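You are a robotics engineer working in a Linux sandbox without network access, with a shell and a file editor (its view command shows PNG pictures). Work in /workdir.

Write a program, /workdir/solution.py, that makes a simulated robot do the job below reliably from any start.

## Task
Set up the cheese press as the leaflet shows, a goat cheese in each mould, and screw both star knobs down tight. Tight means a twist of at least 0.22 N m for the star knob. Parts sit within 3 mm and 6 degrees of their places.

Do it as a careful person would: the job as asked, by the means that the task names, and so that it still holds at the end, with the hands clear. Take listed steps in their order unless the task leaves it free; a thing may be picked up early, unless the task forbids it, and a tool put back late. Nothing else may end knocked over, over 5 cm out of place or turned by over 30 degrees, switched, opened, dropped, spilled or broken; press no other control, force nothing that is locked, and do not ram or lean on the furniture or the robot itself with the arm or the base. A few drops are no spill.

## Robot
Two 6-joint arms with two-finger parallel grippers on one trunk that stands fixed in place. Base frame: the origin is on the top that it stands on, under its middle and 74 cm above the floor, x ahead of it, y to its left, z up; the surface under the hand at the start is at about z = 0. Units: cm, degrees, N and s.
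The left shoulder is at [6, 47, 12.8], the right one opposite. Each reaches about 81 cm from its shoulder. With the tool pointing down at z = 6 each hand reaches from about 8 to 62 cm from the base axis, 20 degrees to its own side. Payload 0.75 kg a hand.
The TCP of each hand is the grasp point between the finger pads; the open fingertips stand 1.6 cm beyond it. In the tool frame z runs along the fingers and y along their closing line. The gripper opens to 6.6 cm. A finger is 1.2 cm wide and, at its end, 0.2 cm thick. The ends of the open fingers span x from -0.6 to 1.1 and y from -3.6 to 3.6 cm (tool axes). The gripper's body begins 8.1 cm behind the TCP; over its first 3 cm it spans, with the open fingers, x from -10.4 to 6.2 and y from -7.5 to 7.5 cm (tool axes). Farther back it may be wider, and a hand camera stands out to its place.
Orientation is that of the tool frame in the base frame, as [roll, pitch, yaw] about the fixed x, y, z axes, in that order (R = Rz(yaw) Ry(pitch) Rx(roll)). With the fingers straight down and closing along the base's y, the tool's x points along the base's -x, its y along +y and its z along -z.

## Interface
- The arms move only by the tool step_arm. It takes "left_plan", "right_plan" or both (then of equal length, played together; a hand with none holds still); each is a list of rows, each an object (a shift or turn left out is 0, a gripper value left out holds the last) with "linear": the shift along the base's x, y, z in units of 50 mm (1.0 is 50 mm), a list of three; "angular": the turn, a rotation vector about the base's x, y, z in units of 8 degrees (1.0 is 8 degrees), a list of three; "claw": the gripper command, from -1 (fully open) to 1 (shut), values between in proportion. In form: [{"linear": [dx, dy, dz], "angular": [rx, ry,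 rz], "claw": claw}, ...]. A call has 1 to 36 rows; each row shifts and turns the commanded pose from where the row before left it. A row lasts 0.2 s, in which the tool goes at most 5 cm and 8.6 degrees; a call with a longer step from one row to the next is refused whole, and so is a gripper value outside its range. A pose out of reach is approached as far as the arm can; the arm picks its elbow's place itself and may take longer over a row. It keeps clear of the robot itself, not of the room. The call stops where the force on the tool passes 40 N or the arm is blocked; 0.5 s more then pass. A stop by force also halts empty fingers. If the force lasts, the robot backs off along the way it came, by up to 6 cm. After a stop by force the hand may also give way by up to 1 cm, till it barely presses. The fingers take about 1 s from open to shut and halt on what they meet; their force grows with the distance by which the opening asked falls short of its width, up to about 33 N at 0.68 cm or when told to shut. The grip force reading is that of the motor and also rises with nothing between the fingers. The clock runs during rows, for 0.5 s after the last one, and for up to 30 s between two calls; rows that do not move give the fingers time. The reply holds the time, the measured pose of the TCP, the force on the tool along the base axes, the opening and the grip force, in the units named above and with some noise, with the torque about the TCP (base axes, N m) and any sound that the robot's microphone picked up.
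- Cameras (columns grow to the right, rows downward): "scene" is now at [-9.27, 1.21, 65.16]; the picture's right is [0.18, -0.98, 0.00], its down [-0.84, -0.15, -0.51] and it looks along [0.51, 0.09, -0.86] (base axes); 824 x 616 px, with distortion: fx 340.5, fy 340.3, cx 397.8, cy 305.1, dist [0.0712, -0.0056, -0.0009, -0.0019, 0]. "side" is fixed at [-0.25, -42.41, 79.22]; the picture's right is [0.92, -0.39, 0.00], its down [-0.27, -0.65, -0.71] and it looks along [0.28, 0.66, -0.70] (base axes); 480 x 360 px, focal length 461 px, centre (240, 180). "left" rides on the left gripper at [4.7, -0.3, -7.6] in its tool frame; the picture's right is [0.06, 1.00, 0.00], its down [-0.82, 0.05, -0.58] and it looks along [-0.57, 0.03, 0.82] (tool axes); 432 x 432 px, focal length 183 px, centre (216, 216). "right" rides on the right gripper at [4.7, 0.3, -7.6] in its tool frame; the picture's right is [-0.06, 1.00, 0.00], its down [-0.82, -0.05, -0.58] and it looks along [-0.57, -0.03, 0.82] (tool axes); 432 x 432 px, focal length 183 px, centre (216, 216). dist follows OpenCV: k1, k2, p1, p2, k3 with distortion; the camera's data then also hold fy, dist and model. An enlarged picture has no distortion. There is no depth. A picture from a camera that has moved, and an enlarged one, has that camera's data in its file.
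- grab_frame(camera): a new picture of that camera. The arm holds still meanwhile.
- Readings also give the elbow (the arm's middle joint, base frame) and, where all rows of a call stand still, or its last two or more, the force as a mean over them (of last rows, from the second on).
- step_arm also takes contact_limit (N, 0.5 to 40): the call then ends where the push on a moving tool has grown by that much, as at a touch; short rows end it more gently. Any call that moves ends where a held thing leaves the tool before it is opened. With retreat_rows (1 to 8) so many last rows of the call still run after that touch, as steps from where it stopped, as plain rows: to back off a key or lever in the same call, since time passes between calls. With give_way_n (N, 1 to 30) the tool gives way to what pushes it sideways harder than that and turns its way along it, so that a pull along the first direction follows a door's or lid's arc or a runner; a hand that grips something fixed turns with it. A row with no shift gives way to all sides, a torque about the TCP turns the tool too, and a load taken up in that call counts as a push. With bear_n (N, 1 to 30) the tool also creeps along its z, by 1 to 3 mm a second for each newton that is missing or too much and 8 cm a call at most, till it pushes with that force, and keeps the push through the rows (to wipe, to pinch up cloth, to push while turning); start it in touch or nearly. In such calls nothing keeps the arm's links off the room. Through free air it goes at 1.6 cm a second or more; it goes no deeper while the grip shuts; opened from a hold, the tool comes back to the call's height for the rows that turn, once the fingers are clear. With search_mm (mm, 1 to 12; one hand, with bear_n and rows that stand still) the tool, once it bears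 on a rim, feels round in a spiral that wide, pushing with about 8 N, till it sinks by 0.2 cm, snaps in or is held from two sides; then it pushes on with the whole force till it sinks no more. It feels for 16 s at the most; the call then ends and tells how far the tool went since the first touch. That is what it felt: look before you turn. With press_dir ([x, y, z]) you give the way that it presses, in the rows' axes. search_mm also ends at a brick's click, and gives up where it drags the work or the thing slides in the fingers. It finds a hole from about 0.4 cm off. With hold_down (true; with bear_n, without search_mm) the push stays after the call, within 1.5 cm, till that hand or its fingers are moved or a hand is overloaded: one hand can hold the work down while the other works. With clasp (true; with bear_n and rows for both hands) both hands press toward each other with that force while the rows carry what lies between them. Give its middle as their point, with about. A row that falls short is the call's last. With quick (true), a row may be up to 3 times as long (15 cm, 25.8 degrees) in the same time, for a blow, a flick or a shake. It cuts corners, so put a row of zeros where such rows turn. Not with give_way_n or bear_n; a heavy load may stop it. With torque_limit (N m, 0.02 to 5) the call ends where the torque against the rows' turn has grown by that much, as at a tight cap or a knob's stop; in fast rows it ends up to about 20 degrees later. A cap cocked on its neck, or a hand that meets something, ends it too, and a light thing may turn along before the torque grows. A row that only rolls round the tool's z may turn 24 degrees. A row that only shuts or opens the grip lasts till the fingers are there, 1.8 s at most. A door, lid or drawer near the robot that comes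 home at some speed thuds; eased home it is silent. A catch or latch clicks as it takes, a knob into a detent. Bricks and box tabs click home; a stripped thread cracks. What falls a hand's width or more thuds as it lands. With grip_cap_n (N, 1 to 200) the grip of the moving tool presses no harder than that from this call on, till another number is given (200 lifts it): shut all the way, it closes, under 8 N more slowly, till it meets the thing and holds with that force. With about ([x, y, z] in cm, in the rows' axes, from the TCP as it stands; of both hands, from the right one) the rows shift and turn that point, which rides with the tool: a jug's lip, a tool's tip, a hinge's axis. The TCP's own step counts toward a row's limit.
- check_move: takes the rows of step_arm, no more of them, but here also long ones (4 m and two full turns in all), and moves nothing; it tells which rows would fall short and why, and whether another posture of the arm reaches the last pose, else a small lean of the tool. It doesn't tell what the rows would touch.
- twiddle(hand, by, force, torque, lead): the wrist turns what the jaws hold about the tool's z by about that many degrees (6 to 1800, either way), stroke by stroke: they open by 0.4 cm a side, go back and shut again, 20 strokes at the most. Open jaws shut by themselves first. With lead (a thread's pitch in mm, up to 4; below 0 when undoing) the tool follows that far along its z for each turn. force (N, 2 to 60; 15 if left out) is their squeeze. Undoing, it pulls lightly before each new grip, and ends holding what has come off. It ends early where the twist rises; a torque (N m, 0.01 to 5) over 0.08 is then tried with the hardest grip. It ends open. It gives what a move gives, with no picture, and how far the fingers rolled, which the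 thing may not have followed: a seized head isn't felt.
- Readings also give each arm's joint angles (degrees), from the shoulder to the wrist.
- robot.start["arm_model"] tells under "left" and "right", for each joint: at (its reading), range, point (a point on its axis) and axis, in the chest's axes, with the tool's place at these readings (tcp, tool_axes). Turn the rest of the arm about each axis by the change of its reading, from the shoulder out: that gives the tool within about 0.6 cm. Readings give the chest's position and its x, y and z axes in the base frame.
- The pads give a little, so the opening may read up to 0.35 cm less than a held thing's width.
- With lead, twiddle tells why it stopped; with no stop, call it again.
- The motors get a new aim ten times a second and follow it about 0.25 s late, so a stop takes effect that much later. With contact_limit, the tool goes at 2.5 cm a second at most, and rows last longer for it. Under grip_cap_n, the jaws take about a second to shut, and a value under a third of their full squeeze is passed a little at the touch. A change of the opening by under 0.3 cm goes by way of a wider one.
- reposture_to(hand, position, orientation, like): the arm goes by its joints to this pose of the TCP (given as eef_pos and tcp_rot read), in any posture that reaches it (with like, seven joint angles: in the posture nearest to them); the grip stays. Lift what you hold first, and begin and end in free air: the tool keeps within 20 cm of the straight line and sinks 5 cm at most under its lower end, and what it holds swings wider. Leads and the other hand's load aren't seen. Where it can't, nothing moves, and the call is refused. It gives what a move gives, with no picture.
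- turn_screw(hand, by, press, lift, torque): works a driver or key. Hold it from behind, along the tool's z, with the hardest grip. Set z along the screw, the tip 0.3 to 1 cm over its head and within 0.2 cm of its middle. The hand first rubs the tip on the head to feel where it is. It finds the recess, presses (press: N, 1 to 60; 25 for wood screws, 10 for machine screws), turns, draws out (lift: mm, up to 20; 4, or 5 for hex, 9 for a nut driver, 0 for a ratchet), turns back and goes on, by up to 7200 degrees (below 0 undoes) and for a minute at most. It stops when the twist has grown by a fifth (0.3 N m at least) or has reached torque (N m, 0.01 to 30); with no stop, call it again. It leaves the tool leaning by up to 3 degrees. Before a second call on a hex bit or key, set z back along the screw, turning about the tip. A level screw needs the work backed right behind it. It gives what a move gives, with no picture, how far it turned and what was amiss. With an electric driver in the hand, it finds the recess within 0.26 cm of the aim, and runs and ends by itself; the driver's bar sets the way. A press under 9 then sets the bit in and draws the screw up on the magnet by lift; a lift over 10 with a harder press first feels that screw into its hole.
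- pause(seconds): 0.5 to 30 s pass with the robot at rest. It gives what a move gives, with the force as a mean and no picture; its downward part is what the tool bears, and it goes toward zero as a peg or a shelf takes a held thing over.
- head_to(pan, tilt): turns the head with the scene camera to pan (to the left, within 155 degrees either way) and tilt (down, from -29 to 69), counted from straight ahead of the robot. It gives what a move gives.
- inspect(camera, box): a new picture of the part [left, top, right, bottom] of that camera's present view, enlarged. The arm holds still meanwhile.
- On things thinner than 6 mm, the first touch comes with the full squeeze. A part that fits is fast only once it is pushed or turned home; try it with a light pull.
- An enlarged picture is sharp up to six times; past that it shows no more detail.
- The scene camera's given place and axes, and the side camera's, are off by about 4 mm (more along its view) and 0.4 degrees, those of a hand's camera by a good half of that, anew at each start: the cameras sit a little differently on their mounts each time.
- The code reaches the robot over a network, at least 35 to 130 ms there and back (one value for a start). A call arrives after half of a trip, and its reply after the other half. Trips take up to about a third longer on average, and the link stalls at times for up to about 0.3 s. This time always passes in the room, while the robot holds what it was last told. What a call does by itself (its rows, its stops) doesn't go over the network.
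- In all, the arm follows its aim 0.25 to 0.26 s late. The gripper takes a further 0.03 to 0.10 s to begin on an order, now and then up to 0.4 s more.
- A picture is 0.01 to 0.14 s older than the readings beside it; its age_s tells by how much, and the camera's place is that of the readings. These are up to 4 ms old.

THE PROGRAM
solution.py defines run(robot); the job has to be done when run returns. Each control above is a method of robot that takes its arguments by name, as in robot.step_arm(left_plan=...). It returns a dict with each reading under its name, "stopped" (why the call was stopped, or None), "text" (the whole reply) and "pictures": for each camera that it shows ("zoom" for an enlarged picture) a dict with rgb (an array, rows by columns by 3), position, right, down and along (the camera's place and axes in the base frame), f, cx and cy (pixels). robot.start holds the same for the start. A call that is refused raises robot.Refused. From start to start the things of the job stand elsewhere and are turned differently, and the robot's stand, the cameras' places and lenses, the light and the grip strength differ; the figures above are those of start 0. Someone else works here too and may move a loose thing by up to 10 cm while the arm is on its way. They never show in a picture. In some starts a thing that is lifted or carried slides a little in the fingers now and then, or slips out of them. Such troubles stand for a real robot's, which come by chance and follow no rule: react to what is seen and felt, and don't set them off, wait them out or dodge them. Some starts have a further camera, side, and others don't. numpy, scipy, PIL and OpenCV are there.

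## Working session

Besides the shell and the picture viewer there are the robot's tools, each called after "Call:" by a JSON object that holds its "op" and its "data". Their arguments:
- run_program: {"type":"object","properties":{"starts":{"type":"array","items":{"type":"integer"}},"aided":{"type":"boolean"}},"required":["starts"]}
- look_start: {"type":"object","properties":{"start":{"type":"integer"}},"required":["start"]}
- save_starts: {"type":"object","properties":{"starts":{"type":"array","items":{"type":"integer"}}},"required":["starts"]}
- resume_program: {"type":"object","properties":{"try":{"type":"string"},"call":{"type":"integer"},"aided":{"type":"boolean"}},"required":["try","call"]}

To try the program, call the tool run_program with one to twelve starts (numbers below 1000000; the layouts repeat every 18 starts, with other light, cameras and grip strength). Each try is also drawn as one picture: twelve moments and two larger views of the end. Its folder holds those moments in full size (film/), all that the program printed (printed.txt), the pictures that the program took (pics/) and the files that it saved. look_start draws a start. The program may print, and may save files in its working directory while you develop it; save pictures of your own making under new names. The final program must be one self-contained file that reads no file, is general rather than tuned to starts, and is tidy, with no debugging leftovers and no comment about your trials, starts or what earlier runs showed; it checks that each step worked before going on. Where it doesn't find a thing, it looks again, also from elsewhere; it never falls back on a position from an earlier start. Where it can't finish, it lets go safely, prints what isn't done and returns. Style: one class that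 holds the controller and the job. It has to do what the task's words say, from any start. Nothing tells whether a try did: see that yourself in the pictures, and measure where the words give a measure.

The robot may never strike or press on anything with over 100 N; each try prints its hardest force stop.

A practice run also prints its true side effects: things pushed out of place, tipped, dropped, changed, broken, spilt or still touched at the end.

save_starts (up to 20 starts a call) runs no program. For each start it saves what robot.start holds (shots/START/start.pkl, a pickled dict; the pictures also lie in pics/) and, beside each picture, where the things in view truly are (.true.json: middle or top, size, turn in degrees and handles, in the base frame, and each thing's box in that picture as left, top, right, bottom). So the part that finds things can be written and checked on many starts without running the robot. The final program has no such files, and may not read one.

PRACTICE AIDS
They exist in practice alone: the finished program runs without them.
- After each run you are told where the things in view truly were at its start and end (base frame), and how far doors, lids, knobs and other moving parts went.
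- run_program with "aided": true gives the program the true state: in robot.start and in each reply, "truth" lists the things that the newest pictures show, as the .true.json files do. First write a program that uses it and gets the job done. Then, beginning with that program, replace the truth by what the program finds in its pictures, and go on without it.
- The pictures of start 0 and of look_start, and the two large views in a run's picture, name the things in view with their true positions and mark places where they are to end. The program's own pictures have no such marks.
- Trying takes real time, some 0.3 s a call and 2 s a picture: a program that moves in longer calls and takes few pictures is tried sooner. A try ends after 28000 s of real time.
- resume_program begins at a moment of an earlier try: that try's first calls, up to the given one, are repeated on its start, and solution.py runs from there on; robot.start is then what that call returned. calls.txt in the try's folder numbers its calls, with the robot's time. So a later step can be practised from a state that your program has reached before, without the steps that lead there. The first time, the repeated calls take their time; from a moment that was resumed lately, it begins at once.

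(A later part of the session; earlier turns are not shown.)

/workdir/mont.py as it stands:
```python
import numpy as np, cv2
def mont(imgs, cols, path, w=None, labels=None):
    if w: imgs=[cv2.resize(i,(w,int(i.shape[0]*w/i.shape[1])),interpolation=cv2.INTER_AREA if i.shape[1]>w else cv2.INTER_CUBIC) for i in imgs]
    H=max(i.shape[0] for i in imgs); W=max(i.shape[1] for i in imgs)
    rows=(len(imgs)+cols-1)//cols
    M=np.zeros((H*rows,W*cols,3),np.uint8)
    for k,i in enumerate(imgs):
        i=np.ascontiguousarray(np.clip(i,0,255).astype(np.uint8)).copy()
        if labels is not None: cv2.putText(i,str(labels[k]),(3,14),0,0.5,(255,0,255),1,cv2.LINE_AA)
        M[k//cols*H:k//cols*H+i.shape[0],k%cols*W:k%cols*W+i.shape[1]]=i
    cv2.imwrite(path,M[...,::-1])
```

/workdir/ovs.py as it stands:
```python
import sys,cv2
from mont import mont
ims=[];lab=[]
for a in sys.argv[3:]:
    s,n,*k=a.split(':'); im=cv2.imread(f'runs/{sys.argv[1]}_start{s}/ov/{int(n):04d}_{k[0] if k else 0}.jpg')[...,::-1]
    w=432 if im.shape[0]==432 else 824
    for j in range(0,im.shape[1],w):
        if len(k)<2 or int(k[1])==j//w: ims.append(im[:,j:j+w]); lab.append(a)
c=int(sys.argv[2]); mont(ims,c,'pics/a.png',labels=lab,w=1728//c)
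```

View /workdir/pics/a2.png

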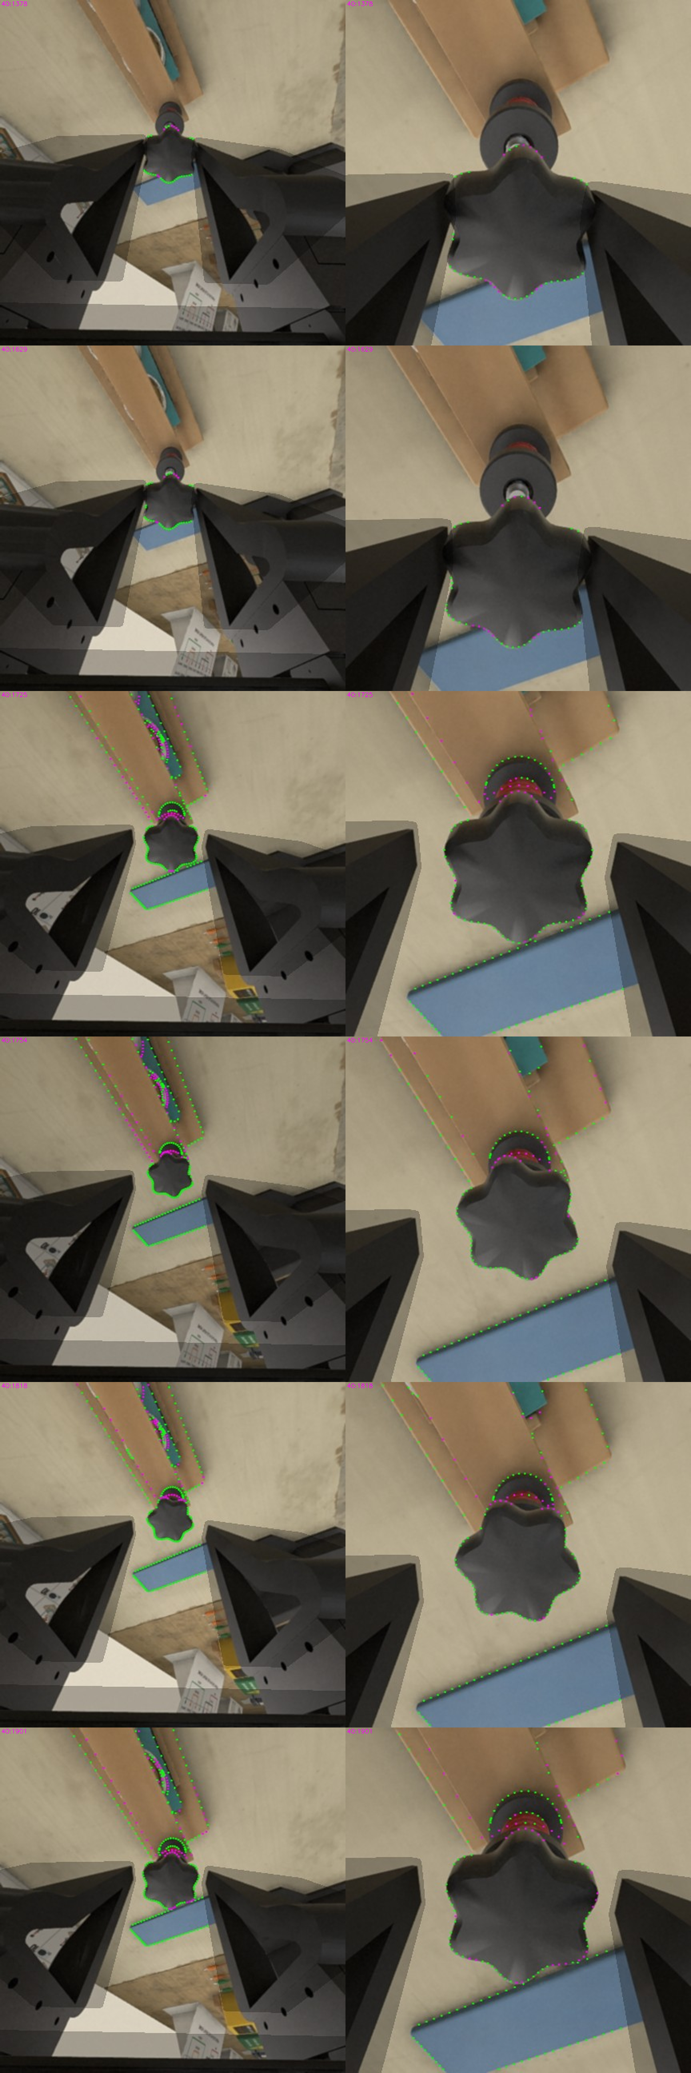

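```bash
cd /workdir && awk '($1+0>=520 && $1+0<=930)' runs/021_start40/log.txt | grep -E "look|hand|BLOCK|sunk|MISHAP|plan|examine|lay aside|press" | cut -c1-175
```

```text
 523  482     in hand [-0.04 -0.02  0.01  0.01 -2.25  0.  ] 0.82 90
 525  485     in hand [-0.06 -0.    0.14  0.   -0.94  0.  ] 0.84 43
 525  485    look right [-0.08  0.1  -0.07  0.09 -0.22 -0.12] [0.69] mou:0.72 mou:0.76 boa:0.60 bar:0.68 bas:0.80
 528  486     in hand [ 0.02 -0.01 -0.04 -0.07  0.2  -0.  ] 0.79 90
 528  486    look right [-0.02  0.02  0.02 -0.21 -0.06 -0.03] [0.69] mou:0.66 mou:0.74 boa:0.61 bar:0.68 pla:0.64 bas:0.70
 537  493     in hand [ 0.03  0.   -0.06 -0.11  1.11 -0.  ] 0.81 91
 537  493   sunk collar (0, 0, 0) z 5.2 left -0.15
 545  498     in hand [-0.02 -0.    0.04 -0.09 -2.6  -0.  ] 0.72 93
 545  498   sunk collar (0, 0, 0) z 2.8 left 0.19
 549  499     in hand [-0.01  0.   -0.01  0.09 -1.21  0.  ] 0.77 95
 549  499   BLOCKED collar (0, 0, 0) z 0.4 left 2.60
 555  504     in hand [ 0.01 -0.    0.   -0.02  2.28 -0.  ] 0.81 91
 555  504    look right [-0.01  0.1   0.    0.04 -0.08 -0.03] [0.66] mou:0.69 mou:0.75 boa:0.63 bar:0.71 pla:0.47 bas:0.74
 567  512     in hand [ 0.02  0.01 -0.04 -0.12  1.24 -0.  ] 0.79 90
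 567  512   BLOCKED collar (0, 0, 0) z 5.2 left 0.81
 571  514     in hand [-0.01 -0.01  0.02  0.01 -0.68  0.  ] 0.84 90
 571  514    look right [-0.02 -0.    0.06 -0.1  -0.    0.06] [0.69] mou:0.76 mou:0.68 boa:0.57 bar:0.72 pla:0.59 bas:0.80
 582  522     in hand [ 0.01 -0.   -0.08 -0.1  -1.42 -0.  ] 0.81 91
 582  522   BLOCKED collar (0, 0.13, 0) z 5.2 left 0.88
 586  524     in hand [ 0.    0.01 -0.01 -0.01 -0.74 -0.  ] 0.82 91
 586  524    look right [ 0.02  0.02 -0.04 -0.05 -0.16  0.02] [0.74] mou:0.72 mou:0.71 boa:0.61 bar:0.69 pla:0.62 bas:0.83
 595  530     in hand [ 0.01  0.01 -0.05  0.15  2.29  0.  ] 0.72 90
 595  530   BLOCKED collar (0, -0.13, 0) z 5.2 left 0.85
 599  532     in hand [-0.03 -0.    0.05  0.02 -2.77  0.  ] 0.75 92
 599  532    look right [-0.01 -0.    0.03  0.01  0.03 -0.03] [0.73] mou:0.75 mou:0.74 boa:0.58 bar:0.74 pla:0.58 bas:0.81
 610  540     in hand [ 0.01  0.01 -0.04  0.08  0.23  0.  ] 0.74 91
 610  540   BLOCKED collar (0.13, 0, 0.4) z 5.2 left 0.85
 615  543     in hand [-0.01 -0.01  0.02  0.   -0.86  0.  ] 0.73 93
 615  543    look right [-0.03  0.02  0.01  0.02  0.02  0.01] [0.67] mou:0.82 mou:0.76 boa:0.61 bar:0.68 pla:0.67 bas:0.73
 629  553     in hand [ 0.01 -0.   -0.02 -0.11  0.69 -0.01] 0.82 91
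 629  553   sunk collar (-0.13, 0, -0.4) z 5.2 left 0.03
 638  559     in hand [ 0.02 -0.   -0.07 -0.05  0.98 -0.  ] 0.69 90
 638  559   sunk collar (-0.13, 0, -0.4) z 2.8 left 0.31
 642  560     in hand [-0.01 -0.01  0.01 -0.14 -0.54 -0.01] 0.76 91
 642  560   BLOCKED collar (-0.13, 0, -0.4) z 0.4 left 2.70
 643  562 MISHAP the collar did not go into its place
 645  566 lay aside collar [ 24. -20.] ['0.5', '0.1', '0.0', '0.0', '0.0', '0.0', '0.0', '0.0', '0.0', '0.0']
 647  571     in hand [-0.03  0.01  0.06  0.07 -1.97  0.  ] 0.78 45
 647  571    look right [ 0.15  0.02 -0.11 -0.25  0.29 -0.23] [0.49] col:0.37 bas:1.00
 650  572     in hand [ 0.02  0.   -0.06  0.03 -0.4   0.  ] 0.88 94
 650  572    look right [ 0.02  0.01  0.04  0.05 -0.1  -0.04] [0.37, 0.31] col:0.23 bas:0.94
 658  577     in hand [ 0.01  0.01 -0.02  0.1   1.46  0.  ] 0.88 92
 658  577   sunk collar (0, 0, 0) z 0.3 left 0.12
 662  580    look right [-0.01 -0.04  0.02  0.06 -0.07  0.08] [0.43] [-0.03 -0.06  0.02 -0.59 -1.8   0.  ] *col:0.90 col:0.19 bas:1.00
 662  580   examine collar False free 0.90 dz 0.02 tilt 1.9 seated 0.87 [-0.  0.]
 665  584    press [ 0.01 -0.09  0.    0.    0.   -0.04] [ 0.01 -0.01  0.    0.    0.01 -0.  ] 0.92 0.86
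 666  586 plan collar loose right cost 1.4 [ 23.86 -20.14] yaw 75 [ 0.  0. -1.] 
 669  591    look right [ 0.06 -0.02 -0.02  0.22  0.06 -0.07] [0.59] [0.14 0.09 0.   0.   0.   0.  ] *col:0.94 col:0.90 kno:0.64 fol:0.06 mou:0.10 mou:0.20 boa:0.89 bas:0.87
 672  593    look right [ 0.06  0.04 -0.   -0.    0.09  0.11] [0.7] [0.02 0.01 0.   0.   0.   0.  ] *col:0.85 col:0.80 kno:0.57 pla:0.81 bas:0.70
 680  600     in hand [ 0.06 -0.02  0.09  0.01 -2.11  0.  ] 0.83 94
 682  604     in hand [-0.05 -0.01  0.12  0.01 -0.86  0.  ] 0.79 48
 682  604    look right [-0.09  0.05 -0.06  0.01 -0.25  0.09] [0.73] mou:0.84 mou:0.68 boa:0.65 bar:0.76 pla:0.27 bas:0.90
 686  606     in hand [ 0.02 -0.01 -0.05 -0.02  0.2  -0.  ] 0.8 93
 686  606    look right [-0.05 -0.    0.04 -0.03 -0.01 -0.04] [0.7] mou:0.74 mou:0.74 boa:0.63 bar:0.73 pla:0.52 bas:0.81
 695  612     in hand [ 0.08  0.   -0.12  0.    1.07  0.  ] 0.86 92
 695  612   sunk collar (0, 0, 0) z 5.2 left 0.22
 699  614     in hand [ 0.01 -0.   -0.04 -0.03  0.89 -0.  ] 0.81 91
 699  614   BLOCKED collar (0, 0, 0) z 2.8 left 2.61
 704  617     in hand [-0.05  0.    0.09  0.13 -7.85  0.01] 0.83 95
 704  617    look right [ 0.01  0.01  0.01 -0.06 -0.08 -0.05] [0.67] mou:0.78 mou:0.71 boa:0.62 bar:0.65 pla:0.59 bas:0.88
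 714  624     in hand [-0.01  0.   -0.03  0.05 -1.87  0.01] 0.75 95
 714  624   sunk collar (0, 0, 0) z 5.2 left 0.20
 722  629     in hand [-0.06  0.01 -0.13  0.24 -5.28  0.04] 0.76 99
 722  629   sunk collar (0, 0, 0) z 2.8 left -0.02
 728  632     in hand [ 0.01 -0.   -0.02  0.02 -1.16  0.  ] 0.73 87
 728  632   sunk collar (0, 0, 0) z 0.4 left -0.08
 731  633     in hand [ 0.01 -0.   -0.02  0.02 -0.01  0.  ] 0.69 87
 731  633   sunk collar (0, 0, 0) z 0.4 left -0.15
 735  637    look right [ 0.05  0.06 -0.1  -0.05  0.37  0.8 ] [0.65] [ 0.02  0.09 -0.03  0.32  0.23 -0.  ] *col:0.96 kno:0.93 mou:0.67 mou:0.71 mou:0.92 boa:0.57 bar:0.66 pla:
 735  637   examine collar True free 0.96 dz -0.03 tilt 0.4 seated 0.96 [-0.02  0.1 ]
 736  639 plan collar loose left cost 1.5 [39.02  9.74] yaw -45 [ 0.  0. -1.] 
 740  651    look left [-0.06 -0.15  0.04  0.05  0.19  0.05] [0.95] [0.03 0.05 0.   0.   0.   0.  ] *col:0.95 kno:0.96 spr:1.00
 743  652    look left [-0.   -0.   -0.05  0.11  0.14 -0.02] [0.84] [-0.04  0.04  0.    0.    0.    0.  ] *col:0.92 kno:0.69 spr:0.90
 755  662     in hand [-0.    0.01  0.03 -0.03 -1.98 -0.  ] 0.97 93
 757  666     in hand [-0.03 -0.    0.06 -0.   -0.4  -0.  ] 0.87 47
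 757  666    look left [-0.2   0.22 -0.08 -0.36  0.17  0.39] [0.66] col:0.88 kno:0.97 mou:0.75 mou:0.88 bar:0.65 pla:0.45 bas:0.75
 761  668     in hand [ 0.01 -0.   -0.03  0.02 -0.37  0.  ] 0.9 94
 761  668    look left [-0.09  0.16 -0.12 -0.32 -0.15  0.25] [0.65] col:0.84 kno:0.91 mou:0.79 mou:0.84 bar:0.71 pla:0.57 bas:0.74
 771  675     in hand [ 0.12  0.   -0.02  0.32 27.03  0.01] 0.94 93
 771  675   BLOCKED collar (0, 0, 0) z 5.2 left 0.72
 775  678     in hand [-0.05 -0.    0.08  0.23  1.2  -0.06] 0.94 91
 775  678    look left [-0.29 -0.21  0.21  0.56 -0.21  0.34] [0.78] col:0.89 kno:0.93 mou:0.76 mou:1.00 bar:0.62 pla:0.67 bas:0.88
 775  678 MISHAP the collar has turned in the fingers
 777  682 lay aside collar [12. 25.] ['0.0', '0.0', '0.0', '0.0', '0.0', '0.2', '0.0', '0.0', '0.0', '0.0']
 779  688     in hand [-0.01  0.    0.05  0.05 -0.51 -0.01] 0.98 45
 779  688    look left [-0.31 -0.12 -0.55 -0.85  0.29  0.02] [0.56] spr:0.33 mou:0.40 mou:0.36 mou:0.49 bar:0.73 pla:0.78 bas:0.71
 782  689     in hand [ 0.01 -0.01 -0.02  0.02 -0.22 -0.  ] 0.95 91
 782  689    look left [-0.08 -0.01 -0.05 -0.08  0.02  0.13] [0.57] spr:0.40 mou:0.84 mou:0.34 mou:0.48 bar:0.78 pla:0.73 bas:0.63
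 789  694     in hand [ 0.01  0.   -0.02  0.13  0.24 -0.03] 0.97 91
 789  694   sunk collar (0, 0, 0) z 0.2 left 0.14
 793  696    look left [-0.03 -0.01 -0.1  -0.17 -0.02  0.04] [0.63] [-0.   -0.44 -0.74 -2.04  0.26  0.  ] *col:0.94 spr:0.43 mou:0.83 mou:0.42 mou:0.56 bar:0.79 pla:0.82 bas:0
 793  696   examine collar False free 0.94 dz -0.74 tilt 2.1 seated 0.24 [-0.06 -0.05]
 793  696 MISHAP the collar does not sit in its place
 798  708    press [ 0.23 -0.14  0.    0.    0.   -1.11] [ 0.01  0.   -0.    0.    0.01 -0.01] 0.93 0.86
 799  710 plan collar loose left cost 1.5 [12.49 24.58] yaw -105 [ 0.  0. -1.] 
 802  718    look left [ 0.38 -0.05  0.05  0.23  0.28 -0.22] [0.72] [-0.04  0.04  0.    0.    0.    0.  ] *col:0.75 mou:0.73 mou:0.81 boa:0.91 bas:0.91
 805  719    look left [ 0.    0.11  0.3   0.38  0.04 -0.11] [0.65] [-0.04  0.15  0.    0.    0.    0.  ] *col:0.93 mou:0.42 pla:0.56 bas:0.87
 815  728     in hand [-0.11  0.01  0.04  0.04 -2.21 -0.  ] 0.98 93
 817  732     in hand [-0.03  0.    0.06  0.03 -0.43  0.  ] 0.93 46
 817  732    look left [ 0.14  0.16 -0.03 -0.31 -0.22 -0.38] [0.75] col:0.84 kno:0.98 kno:0.91 mou:0.86 mou:0.90 bar:0.79 pla:0.53 bas:0.77
 820  734     in hand [ 0.01  0.   -0.04  0.04 -0.2   0.  ] 0.89 93
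 820  734    look left [ 0.02  0.02 -0.08 -0.15  0.01  0.1 ] [0.8] col:0.81 kno:0.89 kno:0.63 mou:0.89 mou:0.86 bar:0.76 pla:0.66 bas:0.77
 832  742     in hand [ 0.06 -0.    0.13 -0.31 26.16 -0.01] 0.94 90
 832  742   BLOCKED collar (0, 0, 0) z 5.2 left 0.47
 837  746     in hand [-0.03  0.    0.04 -0.17 -0.65  0.04] 0.94 90
 837  746    look left [-0.   -0.27  0.14  0.42 -0.07 -0.14] [0.74] col:0.90 kno:0.96 spr:0.89 mou:0.79 bar:0.56 pla:0.55 bas:0.87
 837  746 MISHAP the collar has turned in the fingers
 839  750 lay aside collar [12. 25.] ['0.0', '0.0', '0.0', '0.0', '0.0', '0.0', '0.0', '0.0', '0.0', '0.0']
 841  755     in hand [-0.01 -0.    0.   -0.12  0.2   0.03] 0.84 45
 841  755    look left [ 0.16 -0.09 -0.6  -1.02  0.1  -0.33] [0.64] fol:0.69 mou:0.50 mou:0.40 mou:0.67 bar:0.92 pla:0.87 bas:0.65
 844  756     in hand [-0.    0.    0.02 -0.21 -0.42  0.04] 0.93 90
 844  756    look left [ 0.03 -0.02 -0.03 -0.09 -0.02 -0.07] [0.65] fol:0.72 mou:0.56 mou:0.51 mou:0.56 bar:0.88 pla:0.90 bas:0.72
 849  760     in hand [ 0.02  0.01 -0.04 -0.17  0.31  0.04] 0.93 90
 849  760   sunk collar (0, 0, 0) z 0.2 left -0.03
 853  762    look left [ 0.01 -0.   -0.05 -0.07 -0.11  0.08] [0.72] [ 0.06 -0.46 -0.77 -2.13 -0.43 -0.  ] *col:0.98 fol:0.84 mou:0.76 mou:0.50 mou:0.66 bar:0.91 pla:0.87 bas:0
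 853  762   examine collar False free 0.98 dz -0.77 tilt 2.2 seated 0.21 [ 0.05 -0.13]
 853  762 MISHAP the collar does not sit in its place
 858  774    press [-0.   -0.    0.    0.    0.    0.01] [ 0.   -0.01 -0.01  0.    0.01 -0.  ] 0.93 0.85
 859  776 MISHAP no collar can be brought to its place
 862  784    press [-0.01 -0.01  0.    0.    0.   -0.01] [ 0.   -0.01 -0.    0.    0.01 -0.  ] 0.93 0.85
 866  795    look left [0.01 0.1  0.03 0.09 0.18 0.1 ] [0.77] mou:0.75 mou:0.83 boa:1.00 pla:0.77 bas:0.76
 867  796 plan collar loose left cost 1.5 [11.98 24.98] yaw -105 [ 0.  0. -1.] 
 870  800    look left [ 0.03 -0.    0.04  0.11  0.08 -0.04] [0.55] [-0.03 -0.04  0.    0.    0.    0.  ] *col:0.95 fol:0.03 mou:0.33 boa:0.92 pla:0.55 bas:0.78
 873  801    look left [-0.07 -0.03  0.31  0.43  0.08  0.07] [0.6] [-0.11 -0.03  0.    0.    0.    0.  ] *col:0.94 pla:0.46 bas:0.89
 883  809     in hand [-0.02  0.01  0.09  0.04 -1.96  0.  ] 0.97 94
 885  814     in hand [-0.03  0.    0.05  0.01 -0.25  0.  ] 0.85 47
 885  814    look left [ 0.21  0.14 -0.01 -0.3   0.02 -0.43] [0.76] col:0.88 kno:1.00 mou:0.80 mou:0.89 bar:0.79 pla:0.23 bas:0.75
 888  815     in hand [ 0.01 -0.   -0.03 -0.   -0.19 -0.  ] 0.89 94
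 888  815    look left [-0.07  0.03 -0.07 -0.12 -0.05  0.12] [0.74] col:0.84 kno:0.93 mou:0.84 mou:0.79 bar:0.73 pla:0.57 bas:0.69
 898  822     in hand [ 0.12  0.01  0.13 -0.29 25.36 -0.01] 0.9 93
 898  822   BLOCKED collar (0, 0, 0) z 5.2 left 0.57
 902  825     in hand [-0.01  0.    0.17  0.01  2.62 -0.  ] 0.96 93
 902  825    look left [-0.04 -0.3   0.12  0.53 -0.06 -0.04] [0.76] col:1.00 kno:0.94 mou:0.76 bar:0.59 pla:0.62 bas:0.86
 902  825 MISHAP the collar has turned in the fingers
 904  829 lay aside collar [12. 25.] ['0.0', '0.0', '0.0', '0.0', '0.0', '0.0', '0.0', '0.0', '0.0', '0.4']
 906  835     in hand [-0.01  0.01  0.01  0.05  0.56 -0.01] 0.87 46
 906  835    look left [ 0.15 -0.21 -0.4  -0.18  0.1   0.04] [0.52] mou:0.70 boa:1.00 bar:0.61 pla:0.90 bas:0.36
 909  836     in hand [-0.   -0.01 -0.    0.02 -0.26 -0.01] 0.89 93
 909  836    look left [-0.04 -0.02 -0.03 -0.02 -0.08 -0.03] [0.59] fol:0.63 mou:0.77 boa:0.86 bar:0.58 pla:0.97 bas:0.42
 919  843     in hand [ 0.01  0.   -0.02 -0.05  0.1   0.01] 0.9 93
 919  843   sunk collar (0, 0, 0) z 0.0 left -0.05
 923  846    look left [ 0.02  0.01 -0.04 -0.13 -0.15 -0.13] [0.6] [-0.04  0.03 -0.6  -0.29 -0.11  0.  ] *col:0.95 kno:0.17 fol:0.81 fol:0.50 mou:0.71 mou:0.59 boa:1.00 bar:0.
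 923  846   examine collar False free 0.95 dz -0.60 tilt 0.3 seated 0.21 [-0.14  0.2 ]
 923  846 MISHAP the collar does not sit in its place
 928  859    press [-0.   -0.01  0.    0.    0.    0.  ] [ 0.   -0.01 -0.    0.    0.01 -0.  ] 0.93 0.87
 929  861 MISHAP no collar can be brought to its place
```

```bash
cd /workdir && ls runs/021_start40/ov | grep -E "^0(820|837|888|902|9[3-9])" | tr '\n' ' '; python3 ovs.py 021 4 40:820:1 40:837:1 40:888:1 40:902:1
```

```text
0820_0.jpg 0820_0.pkl 0820_1.jpg 0820_1.pkl 0837_0.jpg 0837_0.pkl 0837_1.jpg 0837_1.pkl 0888_0.jpg 0888_0.pkl 0888_1.jpg 0888_1.pkl 0902_0.jpg 0902_0.pkl 0902_1.jpg 0902_1.pkl 0932_0.jpg 0932_0.pkl 0932_1.jpg 0932_1.pkl 0936_0.jpg 0936_0.pkl 0940_0.jpg 0940_0.pkl 0943_0.jpg 0943_0.pkl 0951_0.jpg 0951_0.pkl 0953_0.jpg 0953_0.pkl 0953_1.jpg 0953_1.pkl 0957_0.jpg 0957_0.pkl 0957_1.jpg 0957_1.pkl 0969_0.jpg 0969_0.pkl 0975_0.jpg 0975_0.pkl 0981_0.jpg 0981_0.pkl 0984_0.jpg 0984_0.pkl 0988_0.jpg 0988_0.pkl 0992_0.jpg 0992_0.pkl 0995_0.jpg 0995_0.pkl 
```

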